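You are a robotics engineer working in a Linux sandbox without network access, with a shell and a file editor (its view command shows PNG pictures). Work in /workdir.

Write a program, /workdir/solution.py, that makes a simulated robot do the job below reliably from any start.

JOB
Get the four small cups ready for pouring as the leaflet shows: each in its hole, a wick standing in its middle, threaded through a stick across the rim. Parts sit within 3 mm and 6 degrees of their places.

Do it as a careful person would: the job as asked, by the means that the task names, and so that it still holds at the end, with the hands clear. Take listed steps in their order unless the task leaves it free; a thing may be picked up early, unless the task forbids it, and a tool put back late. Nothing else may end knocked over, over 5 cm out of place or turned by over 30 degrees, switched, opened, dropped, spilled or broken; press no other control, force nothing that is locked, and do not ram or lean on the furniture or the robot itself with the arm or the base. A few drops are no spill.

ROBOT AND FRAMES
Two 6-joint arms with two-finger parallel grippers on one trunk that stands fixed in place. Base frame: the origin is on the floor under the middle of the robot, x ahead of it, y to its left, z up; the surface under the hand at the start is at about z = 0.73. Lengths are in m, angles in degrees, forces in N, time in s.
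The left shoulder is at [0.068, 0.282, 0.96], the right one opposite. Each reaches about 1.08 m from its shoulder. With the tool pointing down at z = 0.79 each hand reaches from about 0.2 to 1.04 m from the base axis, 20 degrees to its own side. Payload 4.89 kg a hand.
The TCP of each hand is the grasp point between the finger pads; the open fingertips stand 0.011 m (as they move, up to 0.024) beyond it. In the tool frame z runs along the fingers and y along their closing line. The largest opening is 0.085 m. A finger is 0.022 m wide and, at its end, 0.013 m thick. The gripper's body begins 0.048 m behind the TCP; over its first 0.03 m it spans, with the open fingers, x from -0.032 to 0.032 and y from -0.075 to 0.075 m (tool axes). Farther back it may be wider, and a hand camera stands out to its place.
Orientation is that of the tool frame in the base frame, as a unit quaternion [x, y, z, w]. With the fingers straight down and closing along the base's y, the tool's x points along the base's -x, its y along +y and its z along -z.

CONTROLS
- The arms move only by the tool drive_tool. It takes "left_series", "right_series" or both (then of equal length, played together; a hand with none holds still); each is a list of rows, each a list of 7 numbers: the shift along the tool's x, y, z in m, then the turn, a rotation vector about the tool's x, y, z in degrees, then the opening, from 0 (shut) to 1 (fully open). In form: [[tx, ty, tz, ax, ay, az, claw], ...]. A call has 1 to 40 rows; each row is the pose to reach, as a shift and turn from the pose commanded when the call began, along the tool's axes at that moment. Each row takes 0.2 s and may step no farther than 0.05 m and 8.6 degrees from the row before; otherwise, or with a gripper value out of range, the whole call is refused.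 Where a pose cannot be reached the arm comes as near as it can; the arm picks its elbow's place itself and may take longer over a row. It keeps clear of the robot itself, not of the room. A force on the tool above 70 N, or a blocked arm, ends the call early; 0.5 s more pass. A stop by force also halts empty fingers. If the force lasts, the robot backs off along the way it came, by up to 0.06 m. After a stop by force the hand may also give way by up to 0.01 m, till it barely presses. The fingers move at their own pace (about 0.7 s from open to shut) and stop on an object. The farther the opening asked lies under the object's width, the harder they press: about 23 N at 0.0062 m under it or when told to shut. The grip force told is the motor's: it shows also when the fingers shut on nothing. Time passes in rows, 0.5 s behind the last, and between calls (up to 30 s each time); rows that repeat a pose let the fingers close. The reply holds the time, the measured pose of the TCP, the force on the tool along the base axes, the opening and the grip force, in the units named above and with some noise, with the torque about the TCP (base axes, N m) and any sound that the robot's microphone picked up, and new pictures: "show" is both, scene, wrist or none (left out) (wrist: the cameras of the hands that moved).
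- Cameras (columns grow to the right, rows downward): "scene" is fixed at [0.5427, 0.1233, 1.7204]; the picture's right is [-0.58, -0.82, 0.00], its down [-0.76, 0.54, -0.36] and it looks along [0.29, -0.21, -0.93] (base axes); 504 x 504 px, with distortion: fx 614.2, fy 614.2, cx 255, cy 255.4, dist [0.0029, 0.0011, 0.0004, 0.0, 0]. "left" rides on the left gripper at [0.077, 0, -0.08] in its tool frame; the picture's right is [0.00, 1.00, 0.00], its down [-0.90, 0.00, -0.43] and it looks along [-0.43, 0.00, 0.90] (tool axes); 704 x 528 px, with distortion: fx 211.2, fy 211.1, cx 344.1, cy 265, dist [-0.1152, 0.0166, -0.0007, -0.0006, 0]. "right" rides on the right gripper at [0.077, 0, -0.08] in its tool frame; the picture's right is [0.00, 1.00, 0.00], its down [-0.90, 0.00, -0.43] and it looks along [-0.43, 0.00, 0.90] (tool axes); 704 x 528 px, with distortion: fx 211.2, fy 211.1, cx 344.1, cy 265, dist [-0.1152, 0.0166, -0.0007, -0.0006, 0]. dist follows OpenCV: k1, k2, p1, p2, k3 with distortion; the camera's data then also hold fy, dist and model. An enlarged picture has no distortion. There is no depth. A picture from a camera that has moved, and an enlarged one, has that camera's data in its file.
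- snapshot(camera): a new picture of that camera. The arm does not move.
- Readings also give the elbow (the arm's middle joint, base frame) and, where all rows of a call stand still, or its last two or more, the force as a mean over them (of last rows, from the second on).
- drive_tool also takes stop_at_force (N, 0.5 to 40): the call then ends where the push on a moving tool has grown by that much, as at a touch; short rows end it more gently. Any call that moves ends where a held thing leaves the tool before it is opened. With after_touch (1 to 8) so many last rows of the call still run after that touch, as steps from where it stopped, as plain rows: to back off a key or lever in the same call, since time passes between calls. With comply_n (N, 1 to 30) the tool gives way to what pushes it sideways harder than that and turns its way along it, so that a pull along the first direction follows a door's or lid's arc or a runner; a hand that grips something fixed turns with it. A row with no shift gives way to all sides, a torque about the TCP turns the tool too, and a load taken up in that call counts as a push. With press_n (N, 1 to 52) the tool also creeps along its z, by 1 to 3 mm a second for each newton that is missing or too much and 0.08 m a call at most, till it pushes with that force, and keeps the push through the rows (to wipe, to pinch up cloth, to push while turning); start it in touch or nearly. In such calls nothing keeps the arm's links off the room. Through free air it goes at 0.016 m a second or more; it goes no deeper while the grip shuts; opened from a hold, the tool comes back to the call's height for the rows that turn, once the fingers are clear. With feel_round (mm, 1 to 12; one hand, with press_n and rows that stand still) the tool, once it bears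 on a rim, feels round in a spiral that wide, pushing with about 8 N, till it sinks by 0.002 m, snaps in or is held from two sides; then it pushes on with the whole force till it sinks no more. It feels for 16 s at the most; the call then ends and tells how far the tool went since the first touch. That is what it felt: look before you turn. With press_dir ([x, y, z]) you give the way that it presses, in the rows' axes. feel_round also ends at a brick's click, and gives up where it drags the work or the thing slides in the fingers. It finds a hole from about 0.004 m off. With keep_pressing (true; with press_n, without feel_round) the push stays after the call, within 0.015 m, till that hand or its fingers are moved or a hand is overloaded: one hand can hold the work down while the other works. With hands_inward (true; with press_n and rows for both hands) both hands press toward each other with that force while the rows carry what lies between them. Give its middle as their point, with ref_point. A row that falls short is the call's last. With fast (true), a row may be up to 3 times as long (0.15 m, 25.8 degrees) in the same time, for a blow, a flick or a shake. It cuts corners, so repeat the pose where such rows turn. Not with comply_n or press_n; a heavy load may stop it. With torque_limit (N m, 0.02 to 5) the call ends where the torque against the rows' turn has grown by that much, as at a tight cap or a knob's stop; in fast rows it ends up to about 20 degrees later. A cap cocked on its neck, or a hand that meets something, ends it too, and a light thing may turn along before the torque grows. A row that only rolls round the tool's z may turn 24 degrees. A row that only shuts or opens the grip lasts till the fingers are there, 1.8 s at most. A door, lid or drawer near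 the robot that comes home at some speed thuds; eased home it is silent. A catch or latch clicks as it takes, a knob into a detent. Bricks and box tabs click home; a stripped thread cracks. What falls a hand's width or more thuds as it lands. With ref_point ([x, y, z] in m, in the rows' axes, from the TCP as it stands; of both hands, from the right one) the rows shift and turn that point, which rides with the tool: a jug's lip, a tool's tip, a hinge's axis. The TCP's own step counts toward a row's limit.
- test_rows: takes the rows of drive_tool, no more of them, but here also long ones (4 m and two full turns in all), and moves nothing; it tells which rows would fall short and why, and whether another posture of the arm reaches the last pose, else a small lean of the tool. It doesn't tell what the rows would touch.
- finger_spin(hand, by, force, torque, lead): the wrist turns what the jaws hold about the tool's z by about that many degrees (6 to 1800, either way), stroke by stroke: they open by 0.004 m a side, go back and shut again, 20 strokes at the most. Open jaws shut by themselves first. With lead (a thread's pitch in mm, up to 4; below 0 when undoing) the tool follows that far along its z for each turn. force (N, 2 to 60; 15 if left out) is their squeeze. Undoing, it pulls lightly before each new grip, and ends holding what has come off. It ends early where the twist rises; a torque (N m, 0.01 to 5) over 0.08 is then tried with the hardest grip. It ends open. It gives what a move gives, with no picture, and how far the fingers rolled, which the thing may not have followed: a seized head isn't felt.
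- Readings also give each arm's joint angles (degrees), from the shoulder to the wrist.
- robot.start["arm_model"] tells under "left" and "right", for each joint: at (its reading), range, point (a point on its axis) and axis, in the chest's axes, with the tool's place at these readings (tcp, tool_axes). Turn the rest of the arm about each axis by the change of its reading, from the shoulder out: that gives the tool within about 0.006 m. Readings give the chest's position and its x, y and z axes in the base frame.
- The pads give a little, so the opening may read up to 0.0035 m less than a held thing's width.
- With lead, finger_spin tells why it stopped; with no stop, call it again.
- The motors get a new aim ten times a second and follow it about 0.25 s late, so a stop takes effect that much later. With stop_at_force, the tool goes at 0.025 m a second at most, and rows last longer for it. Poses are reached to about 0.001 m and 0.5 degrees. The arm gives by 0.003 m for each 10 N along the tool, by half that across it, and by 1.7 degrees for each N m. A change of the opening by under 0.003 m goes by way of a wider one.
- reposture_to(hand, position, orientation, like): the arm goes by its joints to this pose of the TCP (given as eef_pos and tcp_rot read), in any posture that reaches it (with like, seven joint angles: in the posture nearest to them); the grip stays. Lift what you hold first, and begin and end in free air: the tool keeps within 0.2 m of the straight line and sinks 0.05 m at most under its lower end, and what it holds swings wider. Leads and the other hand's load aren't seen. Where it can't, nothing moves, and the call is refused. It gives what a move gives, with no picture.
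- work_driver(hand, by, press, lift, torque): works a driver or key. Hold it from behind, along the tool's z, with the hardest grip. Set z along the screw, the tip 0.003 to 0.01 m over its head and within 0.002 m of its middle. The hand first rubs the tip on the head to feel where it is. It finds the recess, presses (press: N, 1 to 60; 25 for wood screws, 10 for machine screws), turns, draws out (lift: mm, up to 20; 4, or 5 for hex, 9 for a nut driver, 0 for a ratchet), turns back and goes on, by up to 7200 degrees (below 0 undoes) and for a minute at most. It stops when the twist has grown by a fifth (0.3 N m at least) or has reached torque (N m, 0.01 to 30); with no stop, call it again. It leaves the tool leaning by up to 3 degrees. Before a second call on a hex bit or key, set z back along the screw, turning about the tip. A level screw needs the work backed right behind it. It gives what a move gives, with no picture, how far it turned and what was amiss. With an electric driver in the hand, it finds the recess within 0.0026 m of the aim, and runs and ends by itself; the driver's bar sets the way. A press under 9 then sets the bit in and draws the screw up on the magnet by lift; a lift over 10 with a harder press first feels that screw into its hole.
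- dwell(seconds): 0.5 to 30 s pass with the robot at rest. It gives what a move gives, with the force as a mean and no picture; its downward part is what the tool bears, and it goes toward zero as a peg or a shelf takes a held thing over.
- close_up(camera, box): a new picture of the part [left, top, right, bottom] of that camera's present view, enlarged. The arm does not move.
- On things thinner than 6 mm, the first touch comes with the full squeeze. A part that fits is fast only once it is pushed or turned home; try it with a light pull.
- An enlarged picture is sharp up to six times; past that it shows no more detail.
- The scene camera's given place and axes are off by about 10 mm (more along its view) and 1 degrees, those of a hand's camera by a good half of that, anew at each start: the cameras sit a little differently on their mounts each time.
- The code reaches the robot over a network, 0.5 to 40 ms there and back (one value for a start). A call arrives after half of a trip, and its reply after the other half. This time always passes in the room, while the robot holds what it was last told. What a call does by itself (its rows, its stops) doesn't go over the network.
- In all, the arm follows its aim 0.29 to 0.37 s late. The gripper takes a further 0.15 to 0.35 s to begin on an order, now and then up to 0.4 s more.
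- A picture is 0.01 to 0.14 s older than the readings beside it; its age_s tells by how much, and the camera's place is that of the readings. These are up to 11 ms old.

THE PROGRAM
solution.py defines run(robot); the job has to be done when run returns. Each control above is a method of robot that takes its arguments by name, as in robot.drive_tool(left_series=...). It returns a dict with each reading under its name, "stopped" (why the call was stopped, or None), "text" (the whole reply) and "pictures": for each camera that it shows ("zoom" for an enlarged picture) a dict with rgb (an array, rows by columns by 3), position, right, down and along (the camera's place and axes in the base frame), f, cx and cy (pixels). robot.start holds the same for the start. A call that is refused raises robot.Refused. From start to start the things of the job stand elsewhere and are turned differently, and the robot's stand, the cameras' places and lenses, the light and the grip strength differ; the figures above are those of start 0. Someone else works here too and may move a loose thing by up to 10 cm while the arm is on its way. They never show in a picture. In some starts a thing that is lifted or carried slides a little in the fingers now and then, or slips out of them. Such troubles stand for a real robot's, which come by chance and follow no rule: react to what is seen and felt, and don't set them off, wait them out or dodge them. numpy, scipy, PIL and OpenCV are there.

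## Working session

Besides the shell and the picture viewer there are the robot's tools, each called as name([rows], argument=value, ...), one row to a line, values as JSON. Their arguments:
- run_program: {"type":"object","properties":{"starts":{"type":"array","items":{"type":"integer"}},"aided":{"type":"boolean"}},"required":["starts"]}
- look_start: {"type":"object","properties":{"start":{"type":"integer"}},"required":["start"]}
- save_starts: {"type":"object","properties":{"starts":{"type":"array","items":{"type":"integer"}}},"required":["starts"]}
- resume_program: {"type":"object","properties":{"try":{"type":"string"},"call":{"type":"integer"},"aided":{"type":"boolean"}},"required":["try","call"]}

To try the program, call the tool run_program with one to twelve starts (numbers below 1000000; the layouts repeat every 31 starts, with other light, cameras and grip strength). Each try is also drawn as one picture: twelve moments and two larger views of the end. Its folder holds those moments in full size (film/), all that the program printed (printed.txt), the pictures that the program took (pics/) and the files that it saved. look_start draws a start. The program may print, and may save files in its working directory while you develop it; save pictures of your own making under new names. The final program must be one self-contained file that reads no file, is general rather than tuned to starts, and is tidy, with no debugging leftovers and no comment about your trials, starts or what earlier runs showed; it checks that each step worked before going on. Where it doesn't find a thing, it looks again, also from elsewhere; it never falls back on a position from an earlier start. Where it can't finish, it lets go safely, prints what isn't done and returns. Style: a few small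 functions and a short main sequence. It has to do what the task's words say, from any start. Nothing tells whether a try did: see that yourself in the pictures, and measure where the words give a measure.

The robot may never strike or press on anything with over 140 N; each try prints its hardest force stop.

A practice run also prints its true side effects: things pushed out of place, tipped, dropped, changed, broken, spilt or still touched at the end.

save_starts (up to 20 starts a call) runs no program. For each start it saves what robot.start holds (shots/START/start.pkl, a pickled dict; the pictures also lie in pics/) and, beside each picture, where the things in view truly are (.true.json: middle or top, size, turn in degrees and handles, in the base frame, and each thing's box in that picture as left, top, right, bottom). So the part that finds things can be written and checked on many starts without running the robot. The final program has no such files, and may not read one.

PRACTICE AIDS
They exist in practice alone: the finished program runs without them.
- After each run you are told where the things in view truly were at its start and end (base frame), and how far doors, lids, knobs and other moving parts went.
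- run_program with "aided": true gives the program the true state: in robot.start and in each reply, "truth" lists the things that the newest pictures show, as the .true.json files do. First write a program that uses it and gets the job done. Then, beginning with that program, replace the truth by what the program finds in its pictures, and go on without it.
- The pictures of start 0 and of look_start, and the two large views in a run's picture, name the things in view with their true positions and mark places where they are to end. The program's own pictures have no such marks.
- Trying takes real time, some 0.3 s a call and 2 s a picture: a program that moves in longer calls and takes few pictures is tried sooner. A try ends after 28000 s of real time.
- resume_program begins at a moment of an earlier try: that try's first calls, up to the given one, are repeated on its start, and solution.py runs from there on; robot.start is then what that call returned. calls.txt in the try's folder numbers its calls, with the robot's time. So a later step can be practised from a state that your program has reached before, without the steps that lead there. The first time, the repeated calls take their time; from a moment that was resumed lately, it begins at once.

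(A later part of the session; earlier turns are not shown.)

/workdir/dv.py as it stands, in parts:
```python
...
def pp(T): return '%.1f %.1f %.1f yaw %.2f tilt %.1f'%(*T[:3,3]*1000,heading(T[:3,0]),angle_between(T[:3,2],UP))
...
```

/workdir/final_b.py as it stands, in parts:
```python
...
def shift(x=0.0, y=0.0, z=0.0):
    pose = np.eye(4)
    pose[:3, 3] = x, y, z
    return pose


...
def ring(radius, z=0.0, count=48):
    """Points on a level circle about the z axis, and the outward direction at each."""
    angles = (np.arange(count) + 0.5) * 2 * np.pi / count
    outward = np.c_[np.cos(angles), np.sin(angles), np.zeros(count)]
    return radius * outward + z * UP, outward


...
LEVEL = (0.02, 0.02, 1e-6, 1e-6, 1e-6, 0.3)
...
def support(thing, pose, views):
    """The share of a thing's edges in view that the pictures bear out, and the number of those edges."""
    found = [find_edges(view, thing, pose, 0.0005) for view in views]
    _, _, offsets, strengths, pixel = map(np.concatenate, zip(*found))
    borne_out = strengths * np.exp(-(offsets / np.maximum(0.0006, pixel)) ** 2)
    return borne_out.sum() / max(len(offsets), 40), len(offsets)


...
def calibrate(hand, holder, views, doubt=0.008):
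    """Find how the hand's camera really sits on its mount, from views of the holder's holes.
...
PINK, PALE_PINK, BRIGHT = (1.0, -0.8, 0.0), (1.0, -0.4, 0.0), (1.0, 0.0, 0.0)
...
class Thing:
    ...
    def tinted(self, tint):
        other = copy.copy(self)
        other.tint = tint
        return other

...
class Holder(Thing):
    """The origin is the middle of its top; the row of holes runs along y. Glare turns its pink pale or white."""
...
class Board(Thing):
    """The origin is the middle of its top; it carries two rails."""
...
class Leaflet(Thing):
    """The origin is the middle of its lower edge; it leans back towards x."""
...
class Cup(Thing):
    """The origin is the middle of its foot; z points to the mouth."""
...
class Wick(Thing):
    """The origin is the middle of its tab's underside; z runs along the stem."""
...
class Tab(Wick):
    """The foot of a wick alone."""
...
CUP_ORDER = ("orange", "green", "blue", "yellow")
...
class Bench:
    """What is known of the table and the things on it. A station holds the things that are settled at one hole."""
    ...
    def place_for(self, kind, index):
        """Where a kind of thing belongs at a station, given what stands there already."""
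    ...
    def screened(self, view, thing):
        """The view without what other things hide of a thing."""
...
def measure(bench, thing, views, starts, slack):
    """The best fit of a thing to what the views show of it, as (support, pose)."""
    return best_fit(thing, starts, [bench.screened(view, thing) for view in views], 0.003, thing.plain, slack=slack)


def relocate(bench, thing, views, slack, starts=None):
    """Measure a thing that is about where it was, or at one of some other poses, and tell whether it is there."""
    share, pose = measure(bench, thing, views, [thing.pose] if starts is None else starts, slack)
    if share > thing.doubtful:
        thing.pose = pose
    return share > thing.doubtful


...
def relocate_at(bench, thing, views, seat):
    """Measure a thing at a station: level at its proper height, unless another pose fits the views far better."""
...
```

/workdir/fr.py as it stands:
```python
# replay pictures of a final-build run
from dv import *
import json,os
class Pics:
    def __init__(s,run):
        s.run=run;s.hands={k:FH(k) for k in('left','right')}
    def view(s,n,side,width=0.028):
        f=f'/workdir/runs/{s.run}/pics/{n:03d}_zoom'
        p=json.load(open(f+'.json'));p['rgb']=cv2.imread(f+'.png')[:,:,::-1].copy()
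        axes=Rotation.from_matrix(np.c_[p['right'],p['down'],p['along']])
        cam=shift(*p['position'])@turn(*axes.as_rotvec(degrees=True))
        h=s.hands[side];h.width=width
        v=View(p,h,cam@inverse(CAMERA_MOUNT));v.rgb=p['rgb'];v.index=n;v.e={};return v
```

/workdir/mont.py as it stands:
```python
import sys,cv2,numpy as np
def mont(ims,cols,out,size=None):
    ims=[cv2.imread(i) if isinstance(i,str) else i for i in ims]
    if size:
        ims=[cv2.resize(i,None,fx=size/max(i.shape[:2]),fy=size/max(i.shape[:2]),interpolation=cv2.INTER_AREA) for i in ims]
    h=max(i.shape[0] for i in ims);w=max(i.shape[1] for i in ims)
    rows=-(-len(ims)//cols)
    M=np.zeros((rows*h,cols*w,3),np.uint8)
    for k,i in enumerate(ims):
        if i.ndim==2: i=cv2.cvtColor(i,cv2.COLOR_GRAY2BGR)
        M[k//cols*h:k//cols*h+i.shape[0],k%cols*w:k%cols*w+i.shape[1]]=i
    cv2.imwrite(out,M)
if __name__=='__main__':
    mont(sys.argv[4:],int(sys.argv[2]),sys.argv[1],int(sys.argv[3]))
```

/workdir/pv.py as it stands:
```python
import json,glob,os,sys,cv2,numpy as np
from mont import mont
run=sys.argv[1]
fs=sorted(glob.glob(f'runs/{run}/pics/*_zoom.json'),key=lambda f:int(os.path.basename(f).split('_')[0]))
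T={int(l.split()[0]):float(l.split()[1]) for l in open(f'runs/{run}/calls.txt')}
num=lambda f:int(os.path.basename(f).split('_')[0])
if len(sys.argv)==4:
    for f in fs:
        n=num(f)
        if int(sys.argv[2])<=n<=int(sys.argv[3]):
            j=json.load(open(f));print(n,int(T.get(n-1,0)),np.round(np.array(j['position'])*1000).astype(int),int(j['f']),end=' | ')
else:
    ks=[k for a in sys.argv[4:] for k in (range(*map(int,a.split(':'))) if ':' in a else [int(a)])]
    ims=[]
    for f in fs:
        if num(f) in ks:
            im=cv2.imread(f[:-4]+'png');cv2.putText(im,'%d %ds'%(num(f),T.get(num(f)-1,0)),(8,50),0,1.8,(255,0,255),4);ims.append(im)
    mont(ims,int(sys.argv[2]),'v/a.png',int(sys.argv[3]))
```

View /workdir/v/a.png

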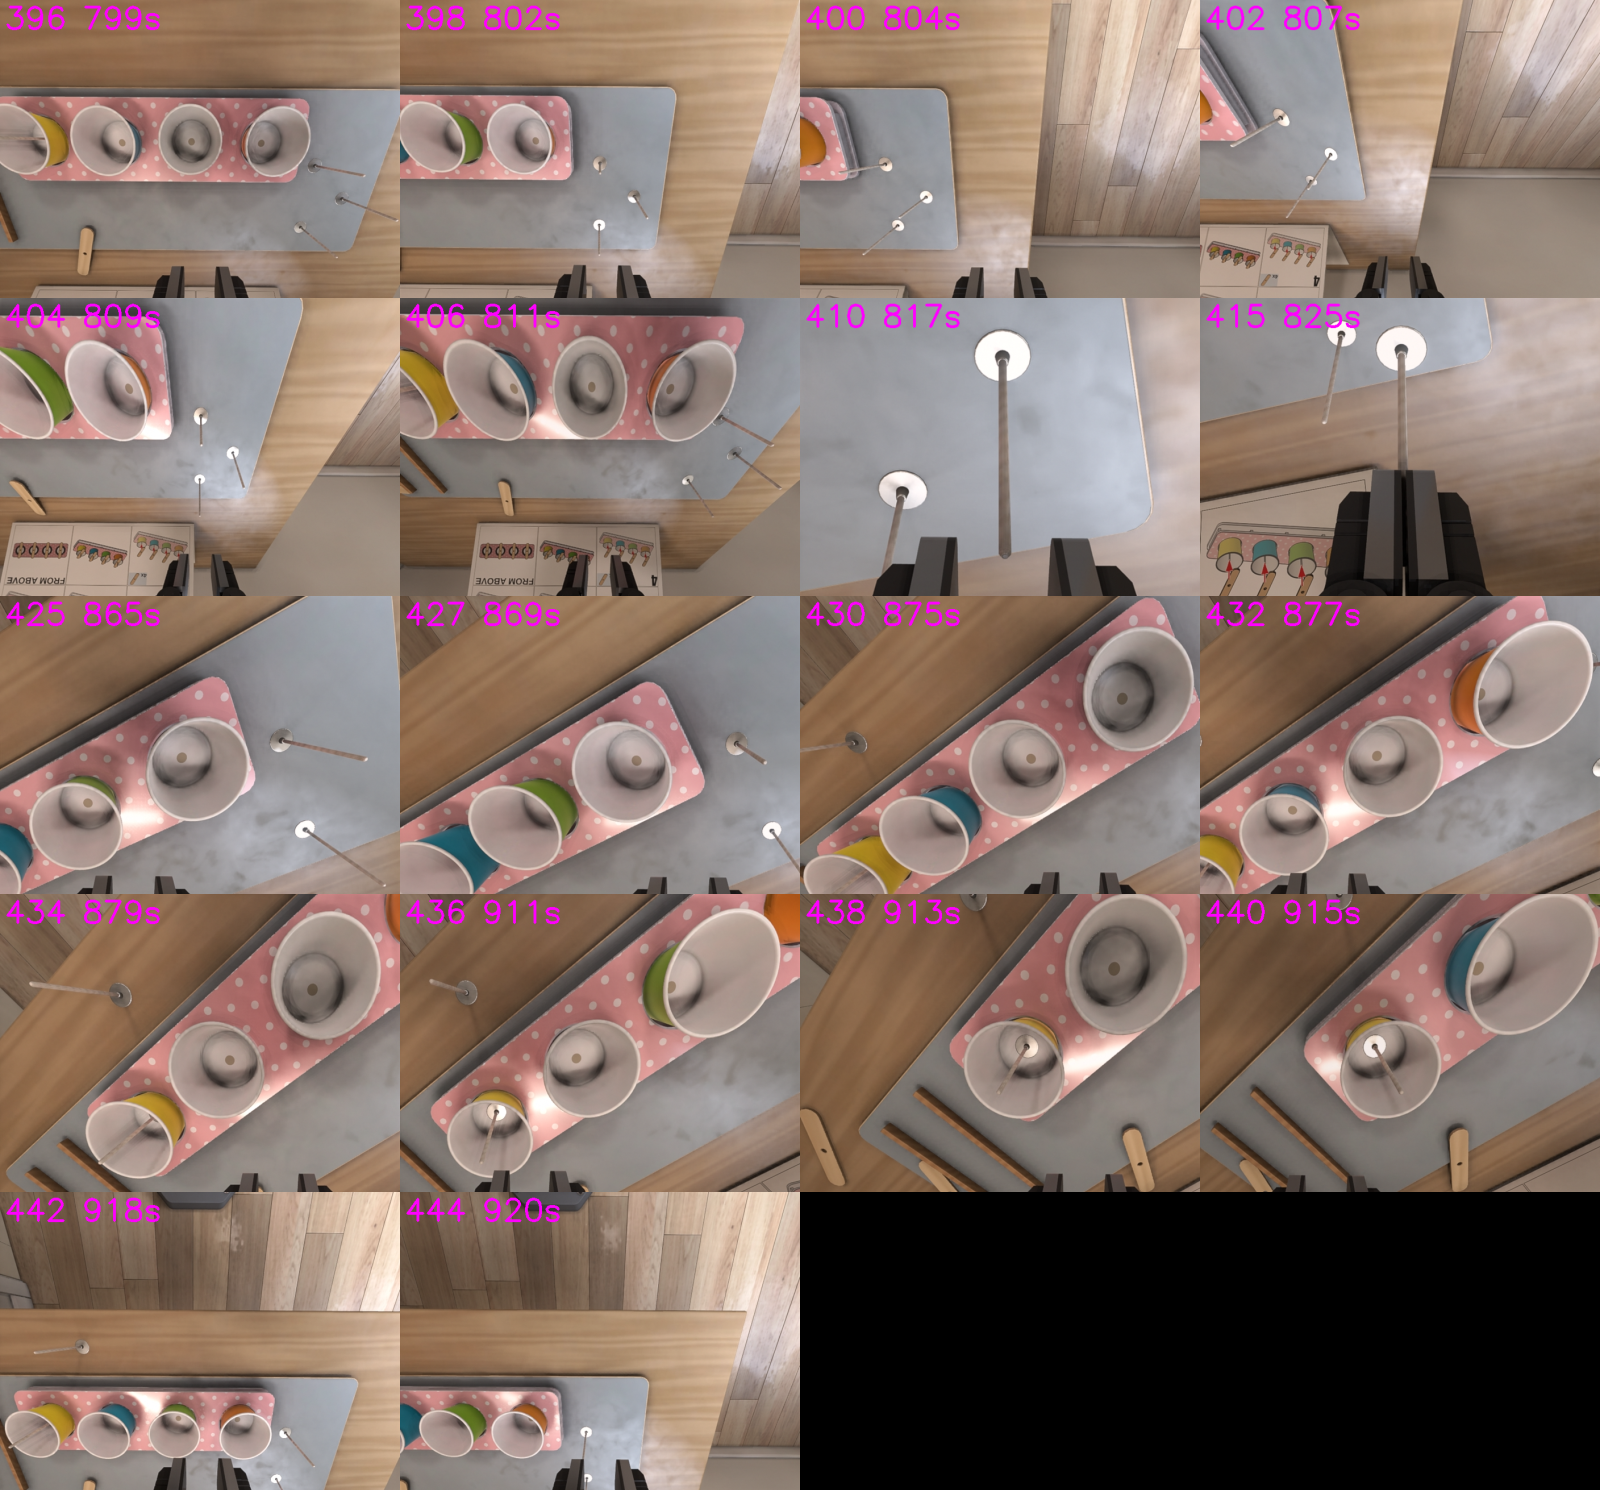

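```bash
cd /workdir && python3 pv.py 035_start1059 230 380; echo; python3 pv.py 034_start1047 200 700; sed -n 1,30p dv.py
```

```text
230 444 [ 718 -150  982] 502 | 232 448 [684 -78 981] 516 | 235 452 [808  52 950] 677 | 237 459 [769 -17 948] 687 | 241 466 [770  31 892] 791 | 247 478 [771  32 984] 668 | 250 485 [ 676 -117  904] 486 | 257 498 [ 663 -165  977] 496 | 259 501 [ 717 -106  976] 485 | 262 505 [634 217 921] 1089 | 269 514 [ 636  219 1012] 864 | 272 516 [ 671 -113  970] 534 | 278 522 [ 663 -166  976] 490 | 281 526 [ 715 -108  978] 489 | 285 530 [ 662 -198  947] 1238 | 291 539 [ 661 -199 1026] 999 | 300 552 [729  14 982] 478 | 302 554 [682  77 983] 494 | 304 586 [683   1 982] 497 | 306 588 [725 -69 982] 482 | 308 590 [684 -77 982] 522 | 310 592 [ 719 -150  982] 499 | 312 594 [ 686 -154  982] 553 | 314 596 [ 713 -230  983] 523 | 317 624 [ 772 -154 1034] 371 | 319 626 [ 771 -303 1034] 371 | 321 628 [ 771 -455 1031] 367 | 323 631 [ 745 -456  974] 265 | 325 633 [ 744 -304  972] 265 | 327 635 [ 746 -155  973] 263 | 330 643 [ 774   45 1034] 369 | 332 646 [ 774  195 1034] 370 | 334 648 [ 771  344 1034] 370 | 336 650 [747 345 974] 263 | 339 654 [746 197 976] 263 | 341 686 [747  48 973] 260 | 344 688 [735 175 951] 956 | 346 691 [756 252 952] 967 | 348 693 [717 208 950] 933 | 350 695 [689 133 952] 938 | 352 697 [777 130 952] 956 | 354 706 [802 207 954] 949 | 357 708 [ 684  -64 1032] 366 | 359 710 [ 684   86 1033] 367 | 361 712 [ 682  235 1034] 370 | 363 714 [656 234 976] 265 | 365 716 [657  84 974] 259 | 367 751 [658 -64 976] 262 | 370 756 [ 684  -47 1034] 367 | 372 760 [ 681 -198 1035] 372 | 374 764 [ 684 -346 1032] 367 | 376 767 [ 656 -344  974] 263 | 378 777 [ 654 -196  974] 266 | 380 781 [656 -42 976] 265 | 
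200 384 [ 792 -210  893] 824 | 207 399 [ 794 -210  984] 700 | 210 403 [ 658 -141  904] 532 | 221 424 [684 -76 982] 518 | 223 431 [ 718 -148  983] 504 | 227 437 [805  53 946] 709 | 229 442 [771 -19 950] 696 | 232 448 [769  30 892] 791 | 241 464 [769  29 985] 675 | 244 470 [ 676 -119  903] 490 | 251 480 [ 662 -168  976] 496 | 253 486 [ 714 -107  978] 502 | 256 492 [634 219 922] 1089 | 262 500 [ 633  215 1014] 871 | 266 507 [ 673 -116  973] 534 | 273 522 [ 661 -168  975] 496 | 275 527 [ 714 -109  977] 503 | 279 532 [687 166 935] 1237 | 285 540 [ 688  166 1027] 970 | 288 547 [669 -56 988] 628 | 295 556 [ 681 -105  984] 484 | 297 558 [729 -43 983] 475 | 300 563 [732 216 936] 1239 | 306 569 [ 731  216 1029] 980 | 309 571 [672  24 999] 700 | 315 578 [724  41 983] 485 | 317 581 [682 -26 983] 494 | 320 585 [672  24 949] 1224 | 332 602 [684  53 982] 510 | 334 604 [720 123 983] 495 | 336 643 [726  41 980] 473 | 338 645 [681 -26 983] 494 | 340 675 [730 -42 982] 469 | 342 678 [ 682 -105  982] 475 | 344 680 [ 715 -107  978] 502 | 346 689 [ 660 -167  978] 508 | 348 691 [ 773   45 1036] 374 | 350 695 [ 773  194 1034] 371 | 352 699 [ 774  344 1034] 369 | 354 702 [746 344 974] 261 | 356 707 [746 194 974] 262 | 359 713 [747  45 974] 259 | 362 719 [ 772 -156 1033] 372 | 364 721 [ 773 -305 1032] 370 | 366 728 [ 771 -454 1035] 376 | 368 731 [ 745 -456  975] 266 | 370 733 [ 747 -304  973] 260 | 372 745 [ 748 -156  973] 256 | 376 751 [801 206 953] 942 | 378 756 [776 129 951] 939 | 382 764 [ 692 -309  943] 679 | 384 767 [ 702 -391  943] 675 | 388 778 [762 170 921] 1089 | 394 789 [ 761  168 1012] 863 | 397 793 [657 114 974] 556 | 404 799 [683  52 982] 507 | 406 801 [722 122 983] 494 | 409 806 [ 747 -357  941] 893 | 411 808 [ 733 -279  942] 901 | 414 810 [ 808 -376  881] 696 | 421 821 [ 809 -375  962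] 605 | 424 827 [ 784 -174  890] 575 | 436 870 [726  12 983] 485 | 439 872 [680  80 980] 485 | 441 875 [682   1 982] 503 | 443 877 [724 -68 982] 482 | 445 879 [682 -77 983] 530 | 447 888 [ 718 -149  983] 505 | 449 890 [ 686 -154  984] 559 | 451 892 [ 712 -229  982] 529 | 453 894 [ 683  -43 1032] 372 | 455 896 [ 683 -194 1033] 370 | 457 898 [ 683 -343 1035] 374 | 459 925 [ 656 -344  974] 262 | 461 927 [ 657 -197  973] 260 | 463 937 [657 -45 972] 259 | 466 940 [ 683  -67 1034] 367 | 468 942 [ 682   87 1032] 368 | 470 944 [ 684  235 1034] 370 | 472 946 [657 235 976] 263 | 475 954 [658  84 976] 263 | 477 956 [655 -63 976] 263 | 479 958 [ 733   -5 1034] 371 | 481 960 [ 731  146 1034] 373 | 483 963 [ 734  293 1036] 370 | 485 965 [706 294 975] 261 | 487 967 [706 146 975] 261 | 490 969 [708  -4 975] 259 | 493 975 [ 733 -105 1033] 372 | 495 979 [ 732 -256 1034] 374 | 497 981 [ 731 -406 1035] 377 | 499 983 [ 706 -405  974] 260 | 501 985 [ 707 -256  973] 260 | 503 987 [ 707 -103  973] 260 | 506 1021 [703 -82 950] 892 | 508 1025 [660 -12 952] 910 | 512 1029 [727  16 982] 478 | 514 1031 [682  79 984] 494 | 516 1034 [682   1 982] 501 | 518 1036 [724 -70 983] 484 | 520 1038 [686 -79 982] 519 | 522 1040 [ 719 -151  983] 501 | 524 1043 [ 687 -154  983] 552 | 526 1045 [ 711 -231  983] 530 | 528 1048 [ 624 -124 1032] 369 | 530 1050 [ 622 -274 1033] 374 | 532 1052 [ 622 -424 1034] 375 | 534 1054 [ 597 -424  974] 260 | 536 1059 [ 596 -274  974] 262 | 538 1063 [ 597 -123  973] 260 | 542 1067 [ 624   13 1033] 367 | 544 1069 [ 622  164 1034] 371 | 546 1071 [ 623  314 1034] 371 | 548 1073 [597 315 975] 262 | 550 1105 [595 165 975] 265 | 552 1107 [594  16 975] 265 | 556 1116 [686  52 983] 505 | 559 1121 [723 124 982] 487 | 561 1125 [726  41 982] 479 | 563 1128 [683 -27 982] 488 | 565 1131 [732 -40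 985] 478 | 567 1134 [ 682 -105  985] 487 | 569 1139 [ 717 -107  976] 494 | 571 1141 [ 661 -167  976] 503 | 573 1146 [ 775   43 1033] 369 | 575 1150 [ 776  195 1034] 369 | 577 1152 [ 772  342 1033] 367 | 579 1161 [746 344 975] 263 | 581 1164 [746 195 974] 262 | 583 1168 [747  43 972] 258 | 586 1175 [ 771 -156 1033] 374 | 588 1177 [ 771 -306 1035] 376 | 590 1178 [ 772 -457 1034] 372 | 592 1180 [ 746 -456  975] 266 | 594 1183 [ 749 -306  976] 262 | 596 1186 [ 747 -155  973] 260 | 601 1199 [662  34 934] 1056 | 606 1208 [ 662   34 1013] 842 | 609 1217 [658  33 973] 553 | 619 1233 [682 -28 982] 490 | 621 1234 [725  40 983] 483 | 624 1238 [ 864 -339  951] 958 | 626 1241 [ 867 -420  951] 955 | 630 1251 [ 886 -329  860] 696 | 635 1258 [ 886 -328  960] 610 | 637 1262 [699  29 972] 1186 | 639 1264 [697 109 973] 1191 | 642 1272 [660  69 959] 648 | 651 1287 [729  14 982] 474 | 653 1289 [681  81 982] 486 | 655 1290 [ 820 -249  950] 874 | 657 1298 [ 835 -331  950] 845 | 660 1305 [ 859 -327  861] 678 | 667 1313 [ 863 -335  965] 595 | 669 1321 [671 -54 965] 1057 | 671 1323 [672  26 963] 1048 | 674 1331 [657 -14 948] 632 | 684 1341 [723 -69 982] 487 | 686 1344 [682   0 982] 504 | 688 1352 [ 756 -127  952] 731 | 690 1356 [ 781 -203  950] 722 | 693 1360 [ 782 -173  868] 657 | 699 1372 [ 780 -172  961] 572 | import glob,pickle,time,sys
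exec(compile(''.join(open(f).read() for f in sorted(glob.glob('/workdir/src/*.py'))),'src','exec'))
from mont import mont
np.set_printoptions(precision=2,suppress=True,linewidth=170)
class FH:
    def __init__(s,side): s.side=side;s.sign=np.sign(SHOULDERS[side][1]);s.mount_error=np.eye(4);s.calibrated=True;s.width=0.085;s.load=None;s.cast=np.float32([1,1,1]);s.wall=-np.inf
    reaches=Hand.reaches;facing=Hand.facing
class Log:
    def __init__(s,run):
        s.L=[e for f in sorted(glob.glob(f'/workdir/runs/{run}/log*.pkl')) for e in pickle.load(open(f,'rb'))];s.hands={k:FH(k) for k in('left','right')}
        for e in s.L: s.hands[e['side']].mount_error=e['mount']
    def __len__(s): return len(s.L)
    def __getitem__(s,k):
        if isinstance(k,slice): return [s[i] for i in range(*k.indices(len(s.L)))]
        e=s.L[k];h=s.hands[e['side']];h.width=e['width'];p=dict(e['pic']);p['rgb']=cv2.imdecode(p['jpg'],1)
        v=View(p,h,e['tool']);v.e=e;v.rgb=p['rgb'];v.index=k;return v
def fits(v):
    out=[]
    for n,P,w in v.e.get('fits',[]):
        t=Cup('blue',P) if n=='Cup' else globals()[n](P);t.narrowing=w;out.append(t)
    return out
def draw(v,things=None,s=1,crop=False,mask=True):
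    things=fits(v) if things is None else things
    im=cv2.resize(v.rgb[:,:,::-1],None,fx=s,fy=s,interpolation=cv2.INTER_CUBIC).copy();A=[]
    if mask:
        for c in cv2.findContours(v.clear,cv2.RETR_LIST,cv2.CHAIN_APPROX_SIMPLE)[0]: cv2.polylines(im,[(c*s).astype(np.int32)],True,(255,255,0),1)
    for t in things:
        P=apply(t.pose,t.edges(apply(inverse(t.pose),v.eye))[0]);U=(v.pixels(P)+.5)*s-.5;A.append(U)
        for u in U:
            if abs(u).max()<1e4: cv2.circle(im,tuple(int(round(a*16)) for a in u),18,(255,0,0),-1,cv2.LINE_AA,4)
```

```bash
cd /workdir && python3 pv.py 035_start1059 4 400 262:315 && cp v/a.png v/b.png && python3 pv.py 034_start1047 4 400 300:347 376:408 512:527 556:622
```

```text
(no output)
```

View /workdir/v/b.png

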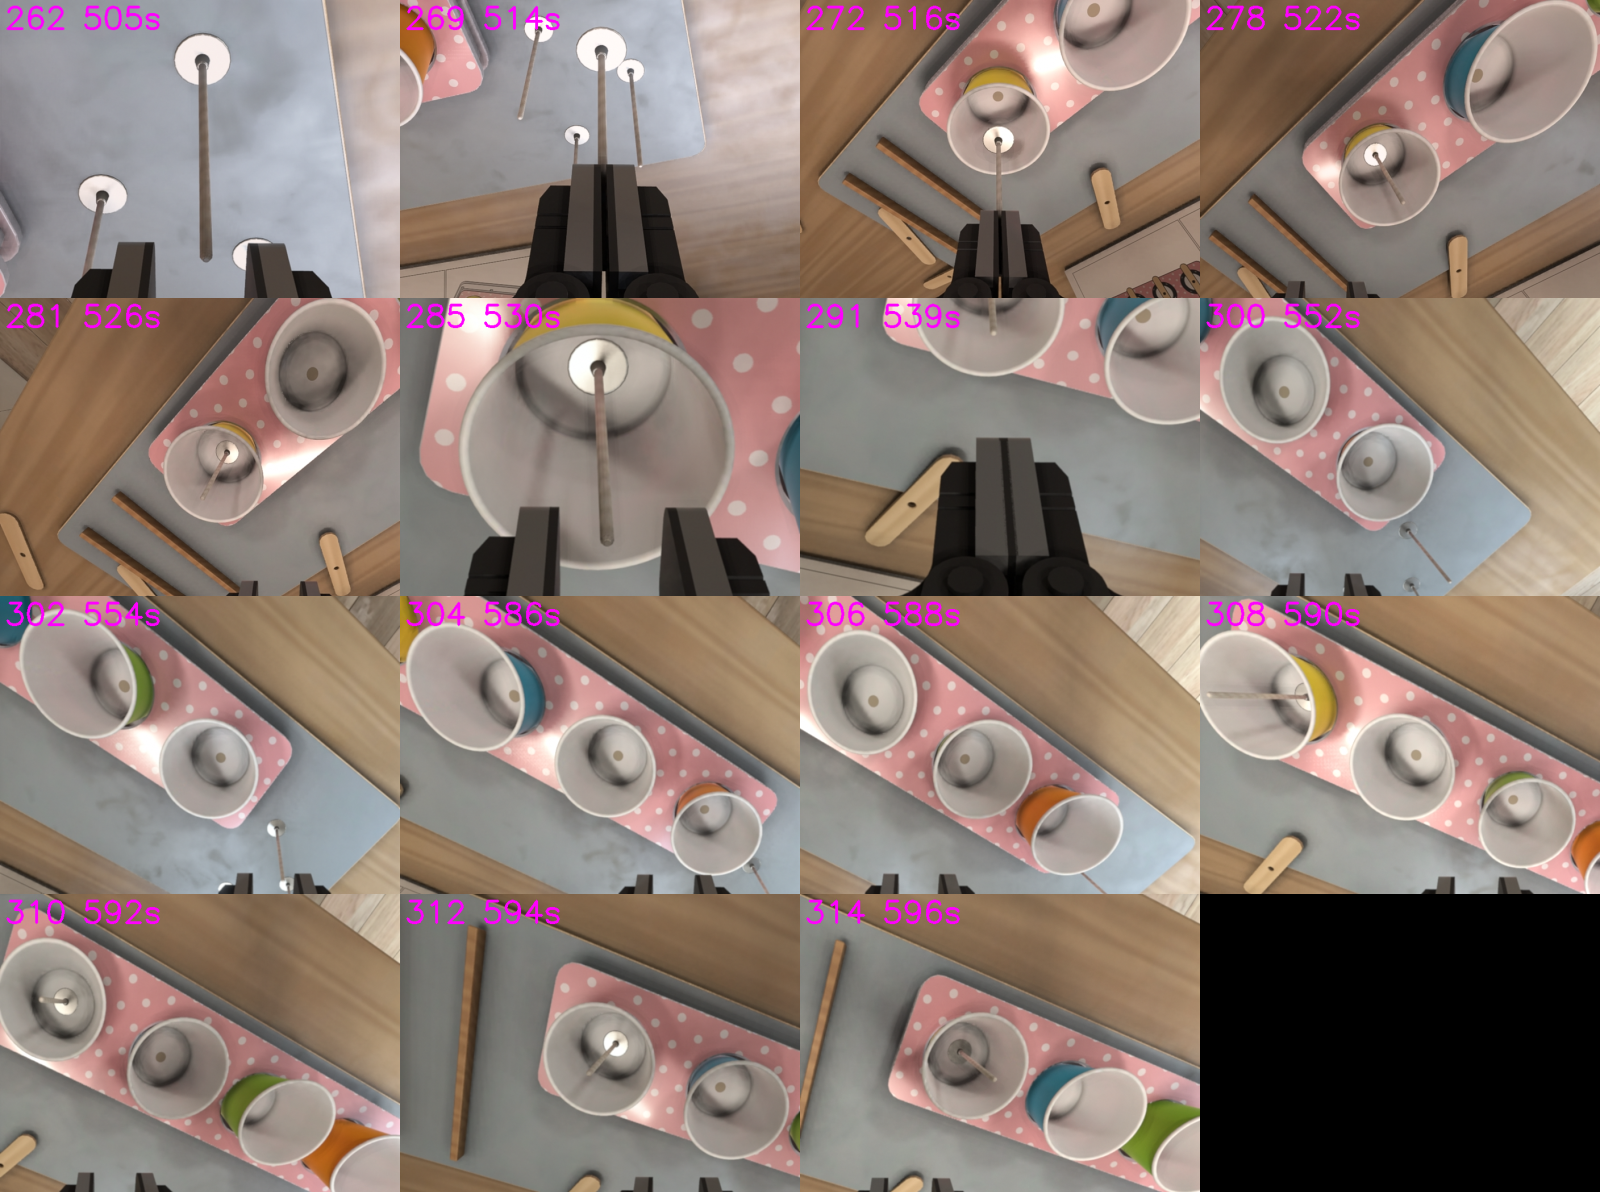

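View /workdir/v/a.png

```text
read_image /workdir/v/a.png failed: ret.returncode=1, ret.stderr=b'convert: the picture is 1600x4172 pixels; each side may be at most 4096\n'
```

```bash
cd /workdir && sed -n 260,302p runs/035_start1059/calls.txt | cut -c1-260; ls runs/035_start1059; grep -n -i "glue\|dot" -r leaflets.json | head
```

```text
260 503.5 s drive_tool
261 505.4 s drive_tool
262 508.1 s drive_tool
263 508.1 s close_up
264 510.0 s drive_tool
265 510.0 s close_up
266 512.3 s drive_tool
267 512.3 s close_up
268 514.3 s drive_tool
269 514.3 s close_up
270 516.4 s drive_tool
271 516.4 s close_up
272 518.3 s drive_tool
273 518.3 s close_up
274 520.2 s drive_tool
275 520.2 s close_up
276 522.1 s drive_tool
277 522.1 s close_up
278 524.5 s drive_tool
279 524.5 s close_up
280 526.6 s drive_tool
281 526.6 s close_up
282 528.8 s drive_tool
283 528.8 s close_up
284 530.9 s drive_tool
285 530.9 s close_up
286 533.0 s drive_tool
287 533.0 s close_up
288 535.2 s drive_tool
289 535.2 s close_up
290 539.3 s drive_tool
291 543.8 s drive_tool
292 543.9 s close_up
293 546.0 s drive_tool
294 546.0 s close_up
295 548.1 s drive_tool
296 548.1 s close_up
297 550.3 s drive_tool
298 550.3 s close_up
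299 552.4 s drive_tool
300 552.4 s close_up
301 554.5 s drive_tool
302 554.5 s close_up
calls.txt
film
film.png
pics
printed.txt
solution.py
```

```bash
cd /workdir && python3 pv.py 034_start1047 4 400 300:333 336:339 561:564 601:622
```

```text
(no output)
```

View /workdir/v/a.png

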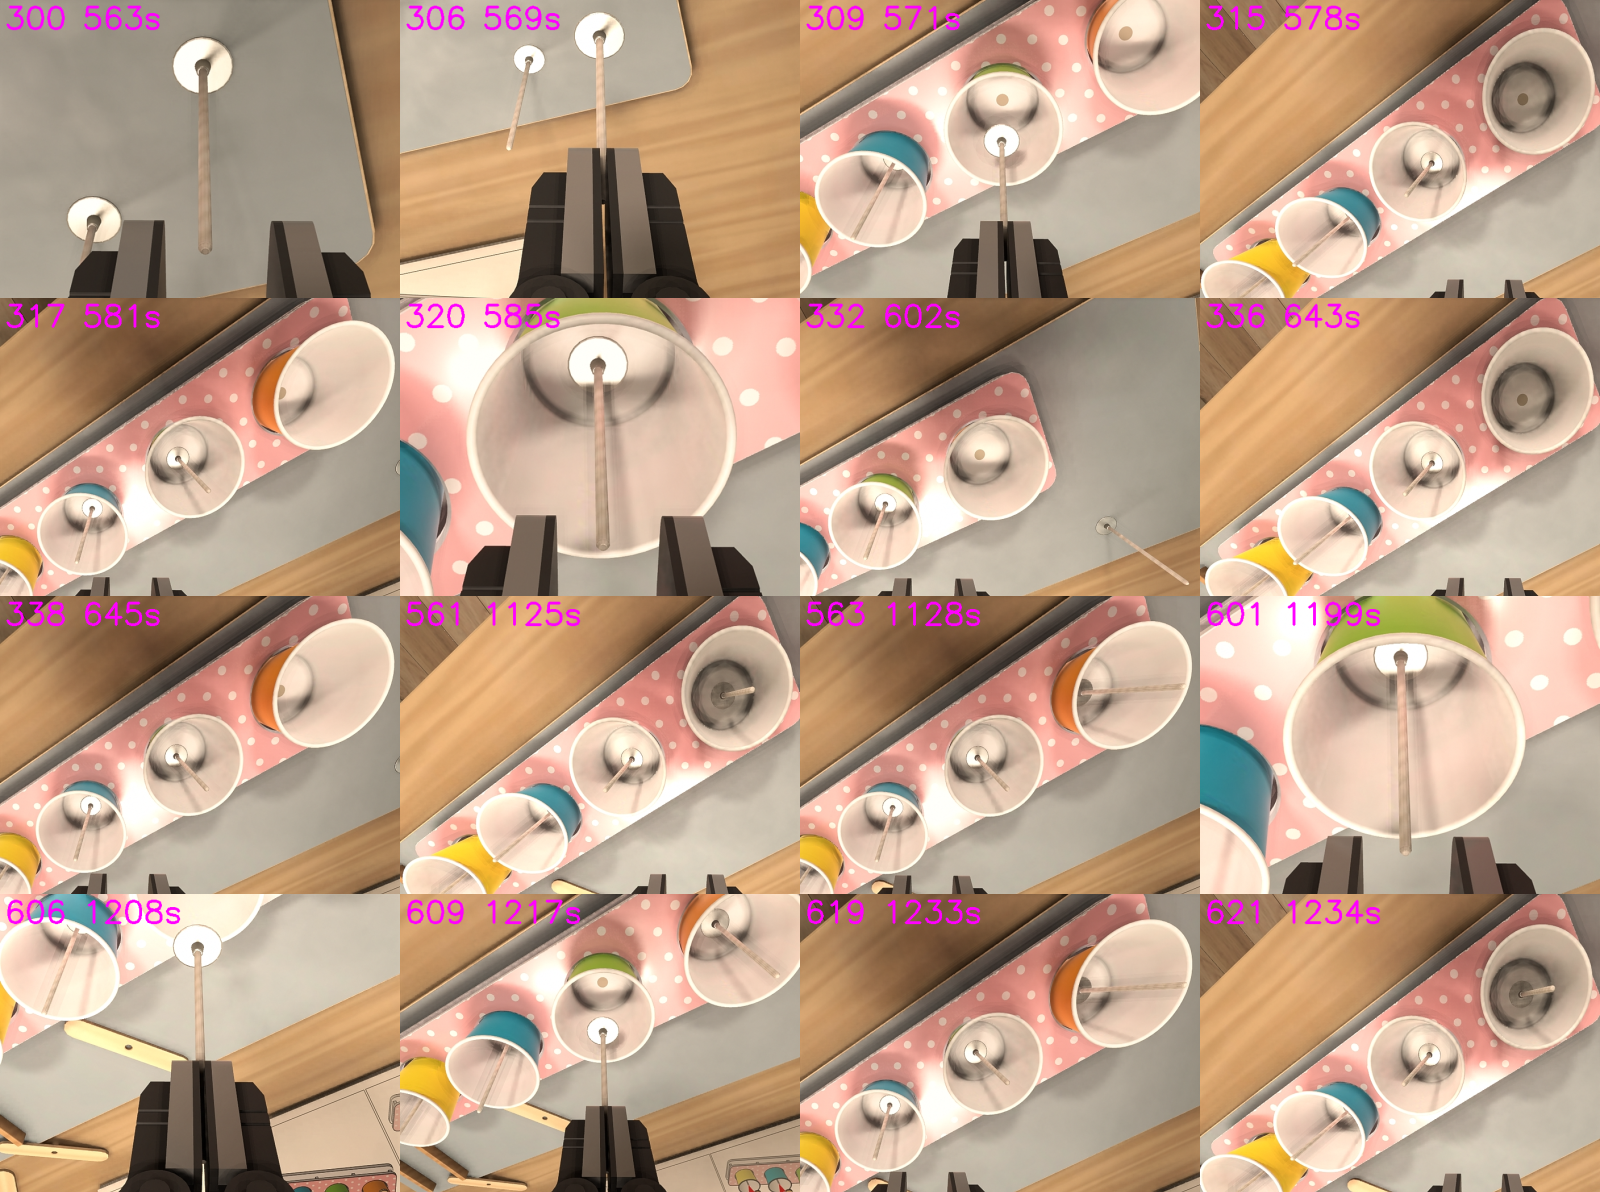

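```bash
cd /workdir && python3 pv.py 035_start1059 0 40; echo; python3 pv.py 034_start1047 0 40; echo; python3 pv.py 035_start1059 1540 1600; sed -n 30,60p dv.py; nproc
```

```text
4 5 [ 685   -2 1116] 305 | 6 10 [695  61 975] 294 | 9 16 [590 -12 931] 384 | 11 19 [733 -16 987] 336 | 14 28 [ 670  -12 1090] 691 | 18 34 [ 694 -167  970] 290 | 20 36 [591 -95 932] 385 | 23 40 [730 -89 988] 341 | 25 42 [ 668  -95 1090] 691 | 30 48 [ 732 -105 1032] 368 | 32 50 [ 734 -255 1032] 367 | 35 53 [ 732 -408 1032] 369 | 37 61 [ 706 -405  974] 266 | 39 63 [ 705 -252  974] 267 | 
4 5 [ 683    1 1122] 311 | 6 10 [696  60 971] 287 | 9 16 [589 -10 932] 385 | 11 19 [731 -16 987] 339 | 14 28 [ 668   -9 1090] 691 | 18 34 [ 695 -166  970] 291 | 20 37 [590 -96 930] 383 | 23 40 [730 -89 987] 339 | 25 42 [ 670  -95 1089] 687 | 30 49 [ 733 -104 1032] 368 | 32 51 [ 733 -256 1035] 372 | 35 53 [ 732 -404 1034] 372 | 37 62 [ 706 -404  973] 263 | 39 64 [ 705 -253  974] 265 | 
1540 3331 [ 658 -194  973] 261 | 1542 3333 [657 -46 974] 265 | 1545 3335 [ 684  -63 1034] 370 | 1547 3367 [ 682   85 1031] 365 | 1549 3370 [ 681  236 1034] 369 | 1551 3372 [657 235 974] 261 | 1553 3374 [656  84 975] 263 | 1555 3376 [657 -67 973] 261 | 1558 3382 [ 687 -239  962] 940 | 1560 3386 [ 658 -164  962] 965 | 1563 3390 [ 660 -198  947] 1238 | 1574 3431 [727  13 983] 484 | 1576 3433 [681  80 982] 487 | 1578 3435 [682   0 981] 497 | 1580 3437 [724 -68 981] 479 | 1582 3439 [685 -77 984] 519 | 1584 3448 [ 719 -150  982] 499 | 1586 3450 [ 687 -154  983] 551 | 1588 3452 [ 714 -230  982] 519 | 1590 3454 [ 732 -103 1033] 370 | 1592 3456 [ 731 -254 1032] 372 | 1594 3458 [ 732 -406 1032] 370 | 1596 3490 [ 706 -406  974] 266 | 1598 3494 [ 706 -255  972] 261 | 1600 3496 [ 705 -103  974] 264 |             if abs(u).max()<1e4: cv2.circle(im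,tuple(int(round(a*16)) for a in u),18,(255,0,0),-1,cv2.LINE_AA,4)
    if crop and A:
        A=np.vstack(A);a=np.clip(A.min(0)-25,0,None).astype(int);b=np.clip(A.max(0)+25,30,None).astype(int);c=im[a[1]:b[1],a[0]:b[0]]
        if c.size: im=c.copy()
    cv2.putText(im,str(v.index),(5,25),0,0.9,(255,0,255),2)
    return im
def pp(T): return '%.1f %.1f %.1f yaw %.2f tilt %.1f'%(*T[:3,3]*1000,heading(T[:3,0]),angle_between(T[:3,2],UP))
def bench_of(L):
    b=Bench.__new__(Bench);b.hands=list(L.hands.values());b.holder,b.board,b.leaflet=Holder(),Board(),Leaflet();b.loose=[];b.stations=[{} for _ in range(4)];b.at_work=None
    c=[t['centre'] for e in L.L for t in e['truth'] if 'holder' in t['name']]
    if c: b.holder.pose=shift(*c[0][:2],0.767)
    return b
def sweeps(L,k,k2=None):
    k2=k+9 if k2 is None else k2
    return [dict(above=L[a:a+3],slanting=L[a+3:a+6]) for a in(k,k2)]
if __name__=='__main__':
    L=Log(sys.argv[1]);ks=[int(k) for a in sys.argv[4:] for k in (range(*map(int,a.split(':'))) if ':' in a else [a])]
    mont([draw(L[k]) for k in ks],int(sys.argv[2]),'/workdir/v/a.png',int(sys.argv[3]))
2
```

```bash
cd /workdir && cat > t45.py <<'EOF'
from fr import *
def setup(run,y,L=(6,9,11,14),R=(18,20,23,25)):
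    P=Pics(run)
    b=Bench.__new__(Bench);b.hands=list(P.hands.values());b.holder,b.board,b.leaflet=Holder(),Board(),Leaflet();b.loose=[];b.stations=[{} for _ in range(4)];b.at_work=None
    for side,ks in(('left',L),('right',R)):
        V=[P.view(k,side,0.085) for k in ks];h=P.hands[side]
        b.holder.pose=shift(0.737,y,0.767)
        s,h.mount_error,h.hp=max([calibrate(h,b.holder.tinted(t),V) for t in (PINK,BRIGHT)],key=lambda r:r[0])
    return P,b
def station(P,b,side,ks,index):
    V=[P.view(k,side,0.018) for k in ks];b.holder.pose=P.hands[side].hp;b.loose=[];b.stations=[{} for _ in range(4)]
    relocate(b,b.holder,V,LEVEL);seat=b.place_for(Cup,index)
    cup=Cup(CUP_ORDER[index],seat);b.loose=[cup];relocate_at(b,cup,V,seat)
    return V,seat,cup
if __name__=='__main__':
  for run,index,items in(('035_start1059',3,[('left',(257,259)),('left',(278,281)),('right',(312,314)),('left',(438,440)),('left',(563,566)),('left',(866,868)),('right',(961,963)),('right',(1586,1588))]),
     ('034_start1047',1,[('left',(315,317)),('left',(336,338)),('right',(441,443)),('left',(561,563)),('left',(619,621))])):
    P,b=setup(run,-0.055)
    for side,ks in items:
        V,seat,cup=station(P,b,side,ks,index)
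        w=Wick(seat@shift(z=Cup.floor));b.loose.append(w)
        starts=[w.pose@shift(*p) for p in [np.zeros(3),*ring(0.005,0,6)[0]]]
        s,pose=measure(b,w,V,starts,LEVEL);w.pose=pose
        s2,p2=measure(b,w,V,[pose],w.slack)
        print(run,side,ks,'cup',(cup.position-seat[:3,3])*1000,'wick %.2f'%s,(pose[:3,3]-seat[:3,3])*1000,'tab %.2f'%support(Tab(),pose,[b.screened(v,w) for v in V])[0],'free %.2f'%s2,pp(p2))
EOF
python3 t45.py
```

```text
035_start1059 left (257, 259) cup [-0.27 -0.28 -0.  ] wick 0.17 [3.67 2.93 5.  ] tab 0.26 free 0.19 742.8 -173.7 753.5 yaw -0.01 tilt 7.5
035_start1059 left (278, 281) cup [-0.27 -0.26  0.  ] wick 0.72 [-1.49  1.06  5.  ] tab 0.64 free 0.74 736.6 -178.5 752.7 yaw -0.22 tilt 0.2
035_start1059 right (312, 314) cup [-0.31 -0.15  0.  ] wick 0.66 [-3.06  0.7   5.  ] tab 0.51 free 0.69 734.0 -178.8 751.2 yaw 0.19 tilt 0.2
035_start1059 left (438, 440) cup [-0.33 -0.42 -0.  ] wick 0.74 [-3.08  0.35  5.  ] tab 0.67 free 0.74 735.1 -179.0 751.8 yaw -0.10 tilt 0.1
035_start1059 left (563, 566) cup [-0.28 -0.43  0.  ] wick 0.74 [-3.25  0.44  5.  ] tab 0.67 free 0.75 735.0 -179.0 752.4 yaw -0.22 tilt 0.1
035_start1059 left (866, 868) cup [-0.3  -0.43 -0.  ] wick 0.74 [-3.11  0.33  5.  ] tab 0.64 free 0.75 735.0 -179.0 752.1 yaw -0.16 tilt 0.3
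035_start1059 right (961, 963) cup [-0.32 -0.17  0.  ] wick 0.66 [-3.07  0.73  5.  ] tab 0.50 free 0.68 734.0 -179.1 751.4 yaw 0.20 tilt 0.3
035_start1059 right (1586, 1588) cup [-0.17 -0.13  0.  ] wick 0.65 [-3.23 -0.71  5.  ] tab 0.51 free 0.66 733.8 -180.3 751.3 yaw 0.19 tilt 0.2
034_start1047 left (315, 317) cup [-1.09  0.48 -0.  ] wick 0.74 [ 1.06 -0.75  5.  ] tab 0.57 free 0.76 738.2 -14.7 752.3 yaw -0.01 tilt 0.3
034_start1047 left (336, 338) cup [-1.07  0.47  0.  ] wick 0.73 [ 0.81 -1.03  5.  ] tab 0.55 free 0.76 737.7 -15.0 752.0 yaw -0.04 tilt 0.1
034_start1047 right (441, 443) cup [-1.26  0.75  0.  ] wick 0.64 [ 0.89 -0.99  5.  ] tab 0.65 free 0.65 737.6 -14.4 752.1 yaw -0.12 tilt 0.2
034_start1047 left (561, 563) cup [-1.13  0.41 -0.  ] wick 0.74 [ 0.97 -1.13  5.  ] tab 0.60 free 0.73 738.0 -15.3 751.5 yaw -0.03 tilt 0.1
034_start1047 left (619, 621) cup [-1.03  0.6  -0.  ] wick 0.75 [-1.15  0.36  5.  ] tab 0.63 free 0.79 735.7 -13.8 751.7 yaw -0.02 tilt 0.2
```

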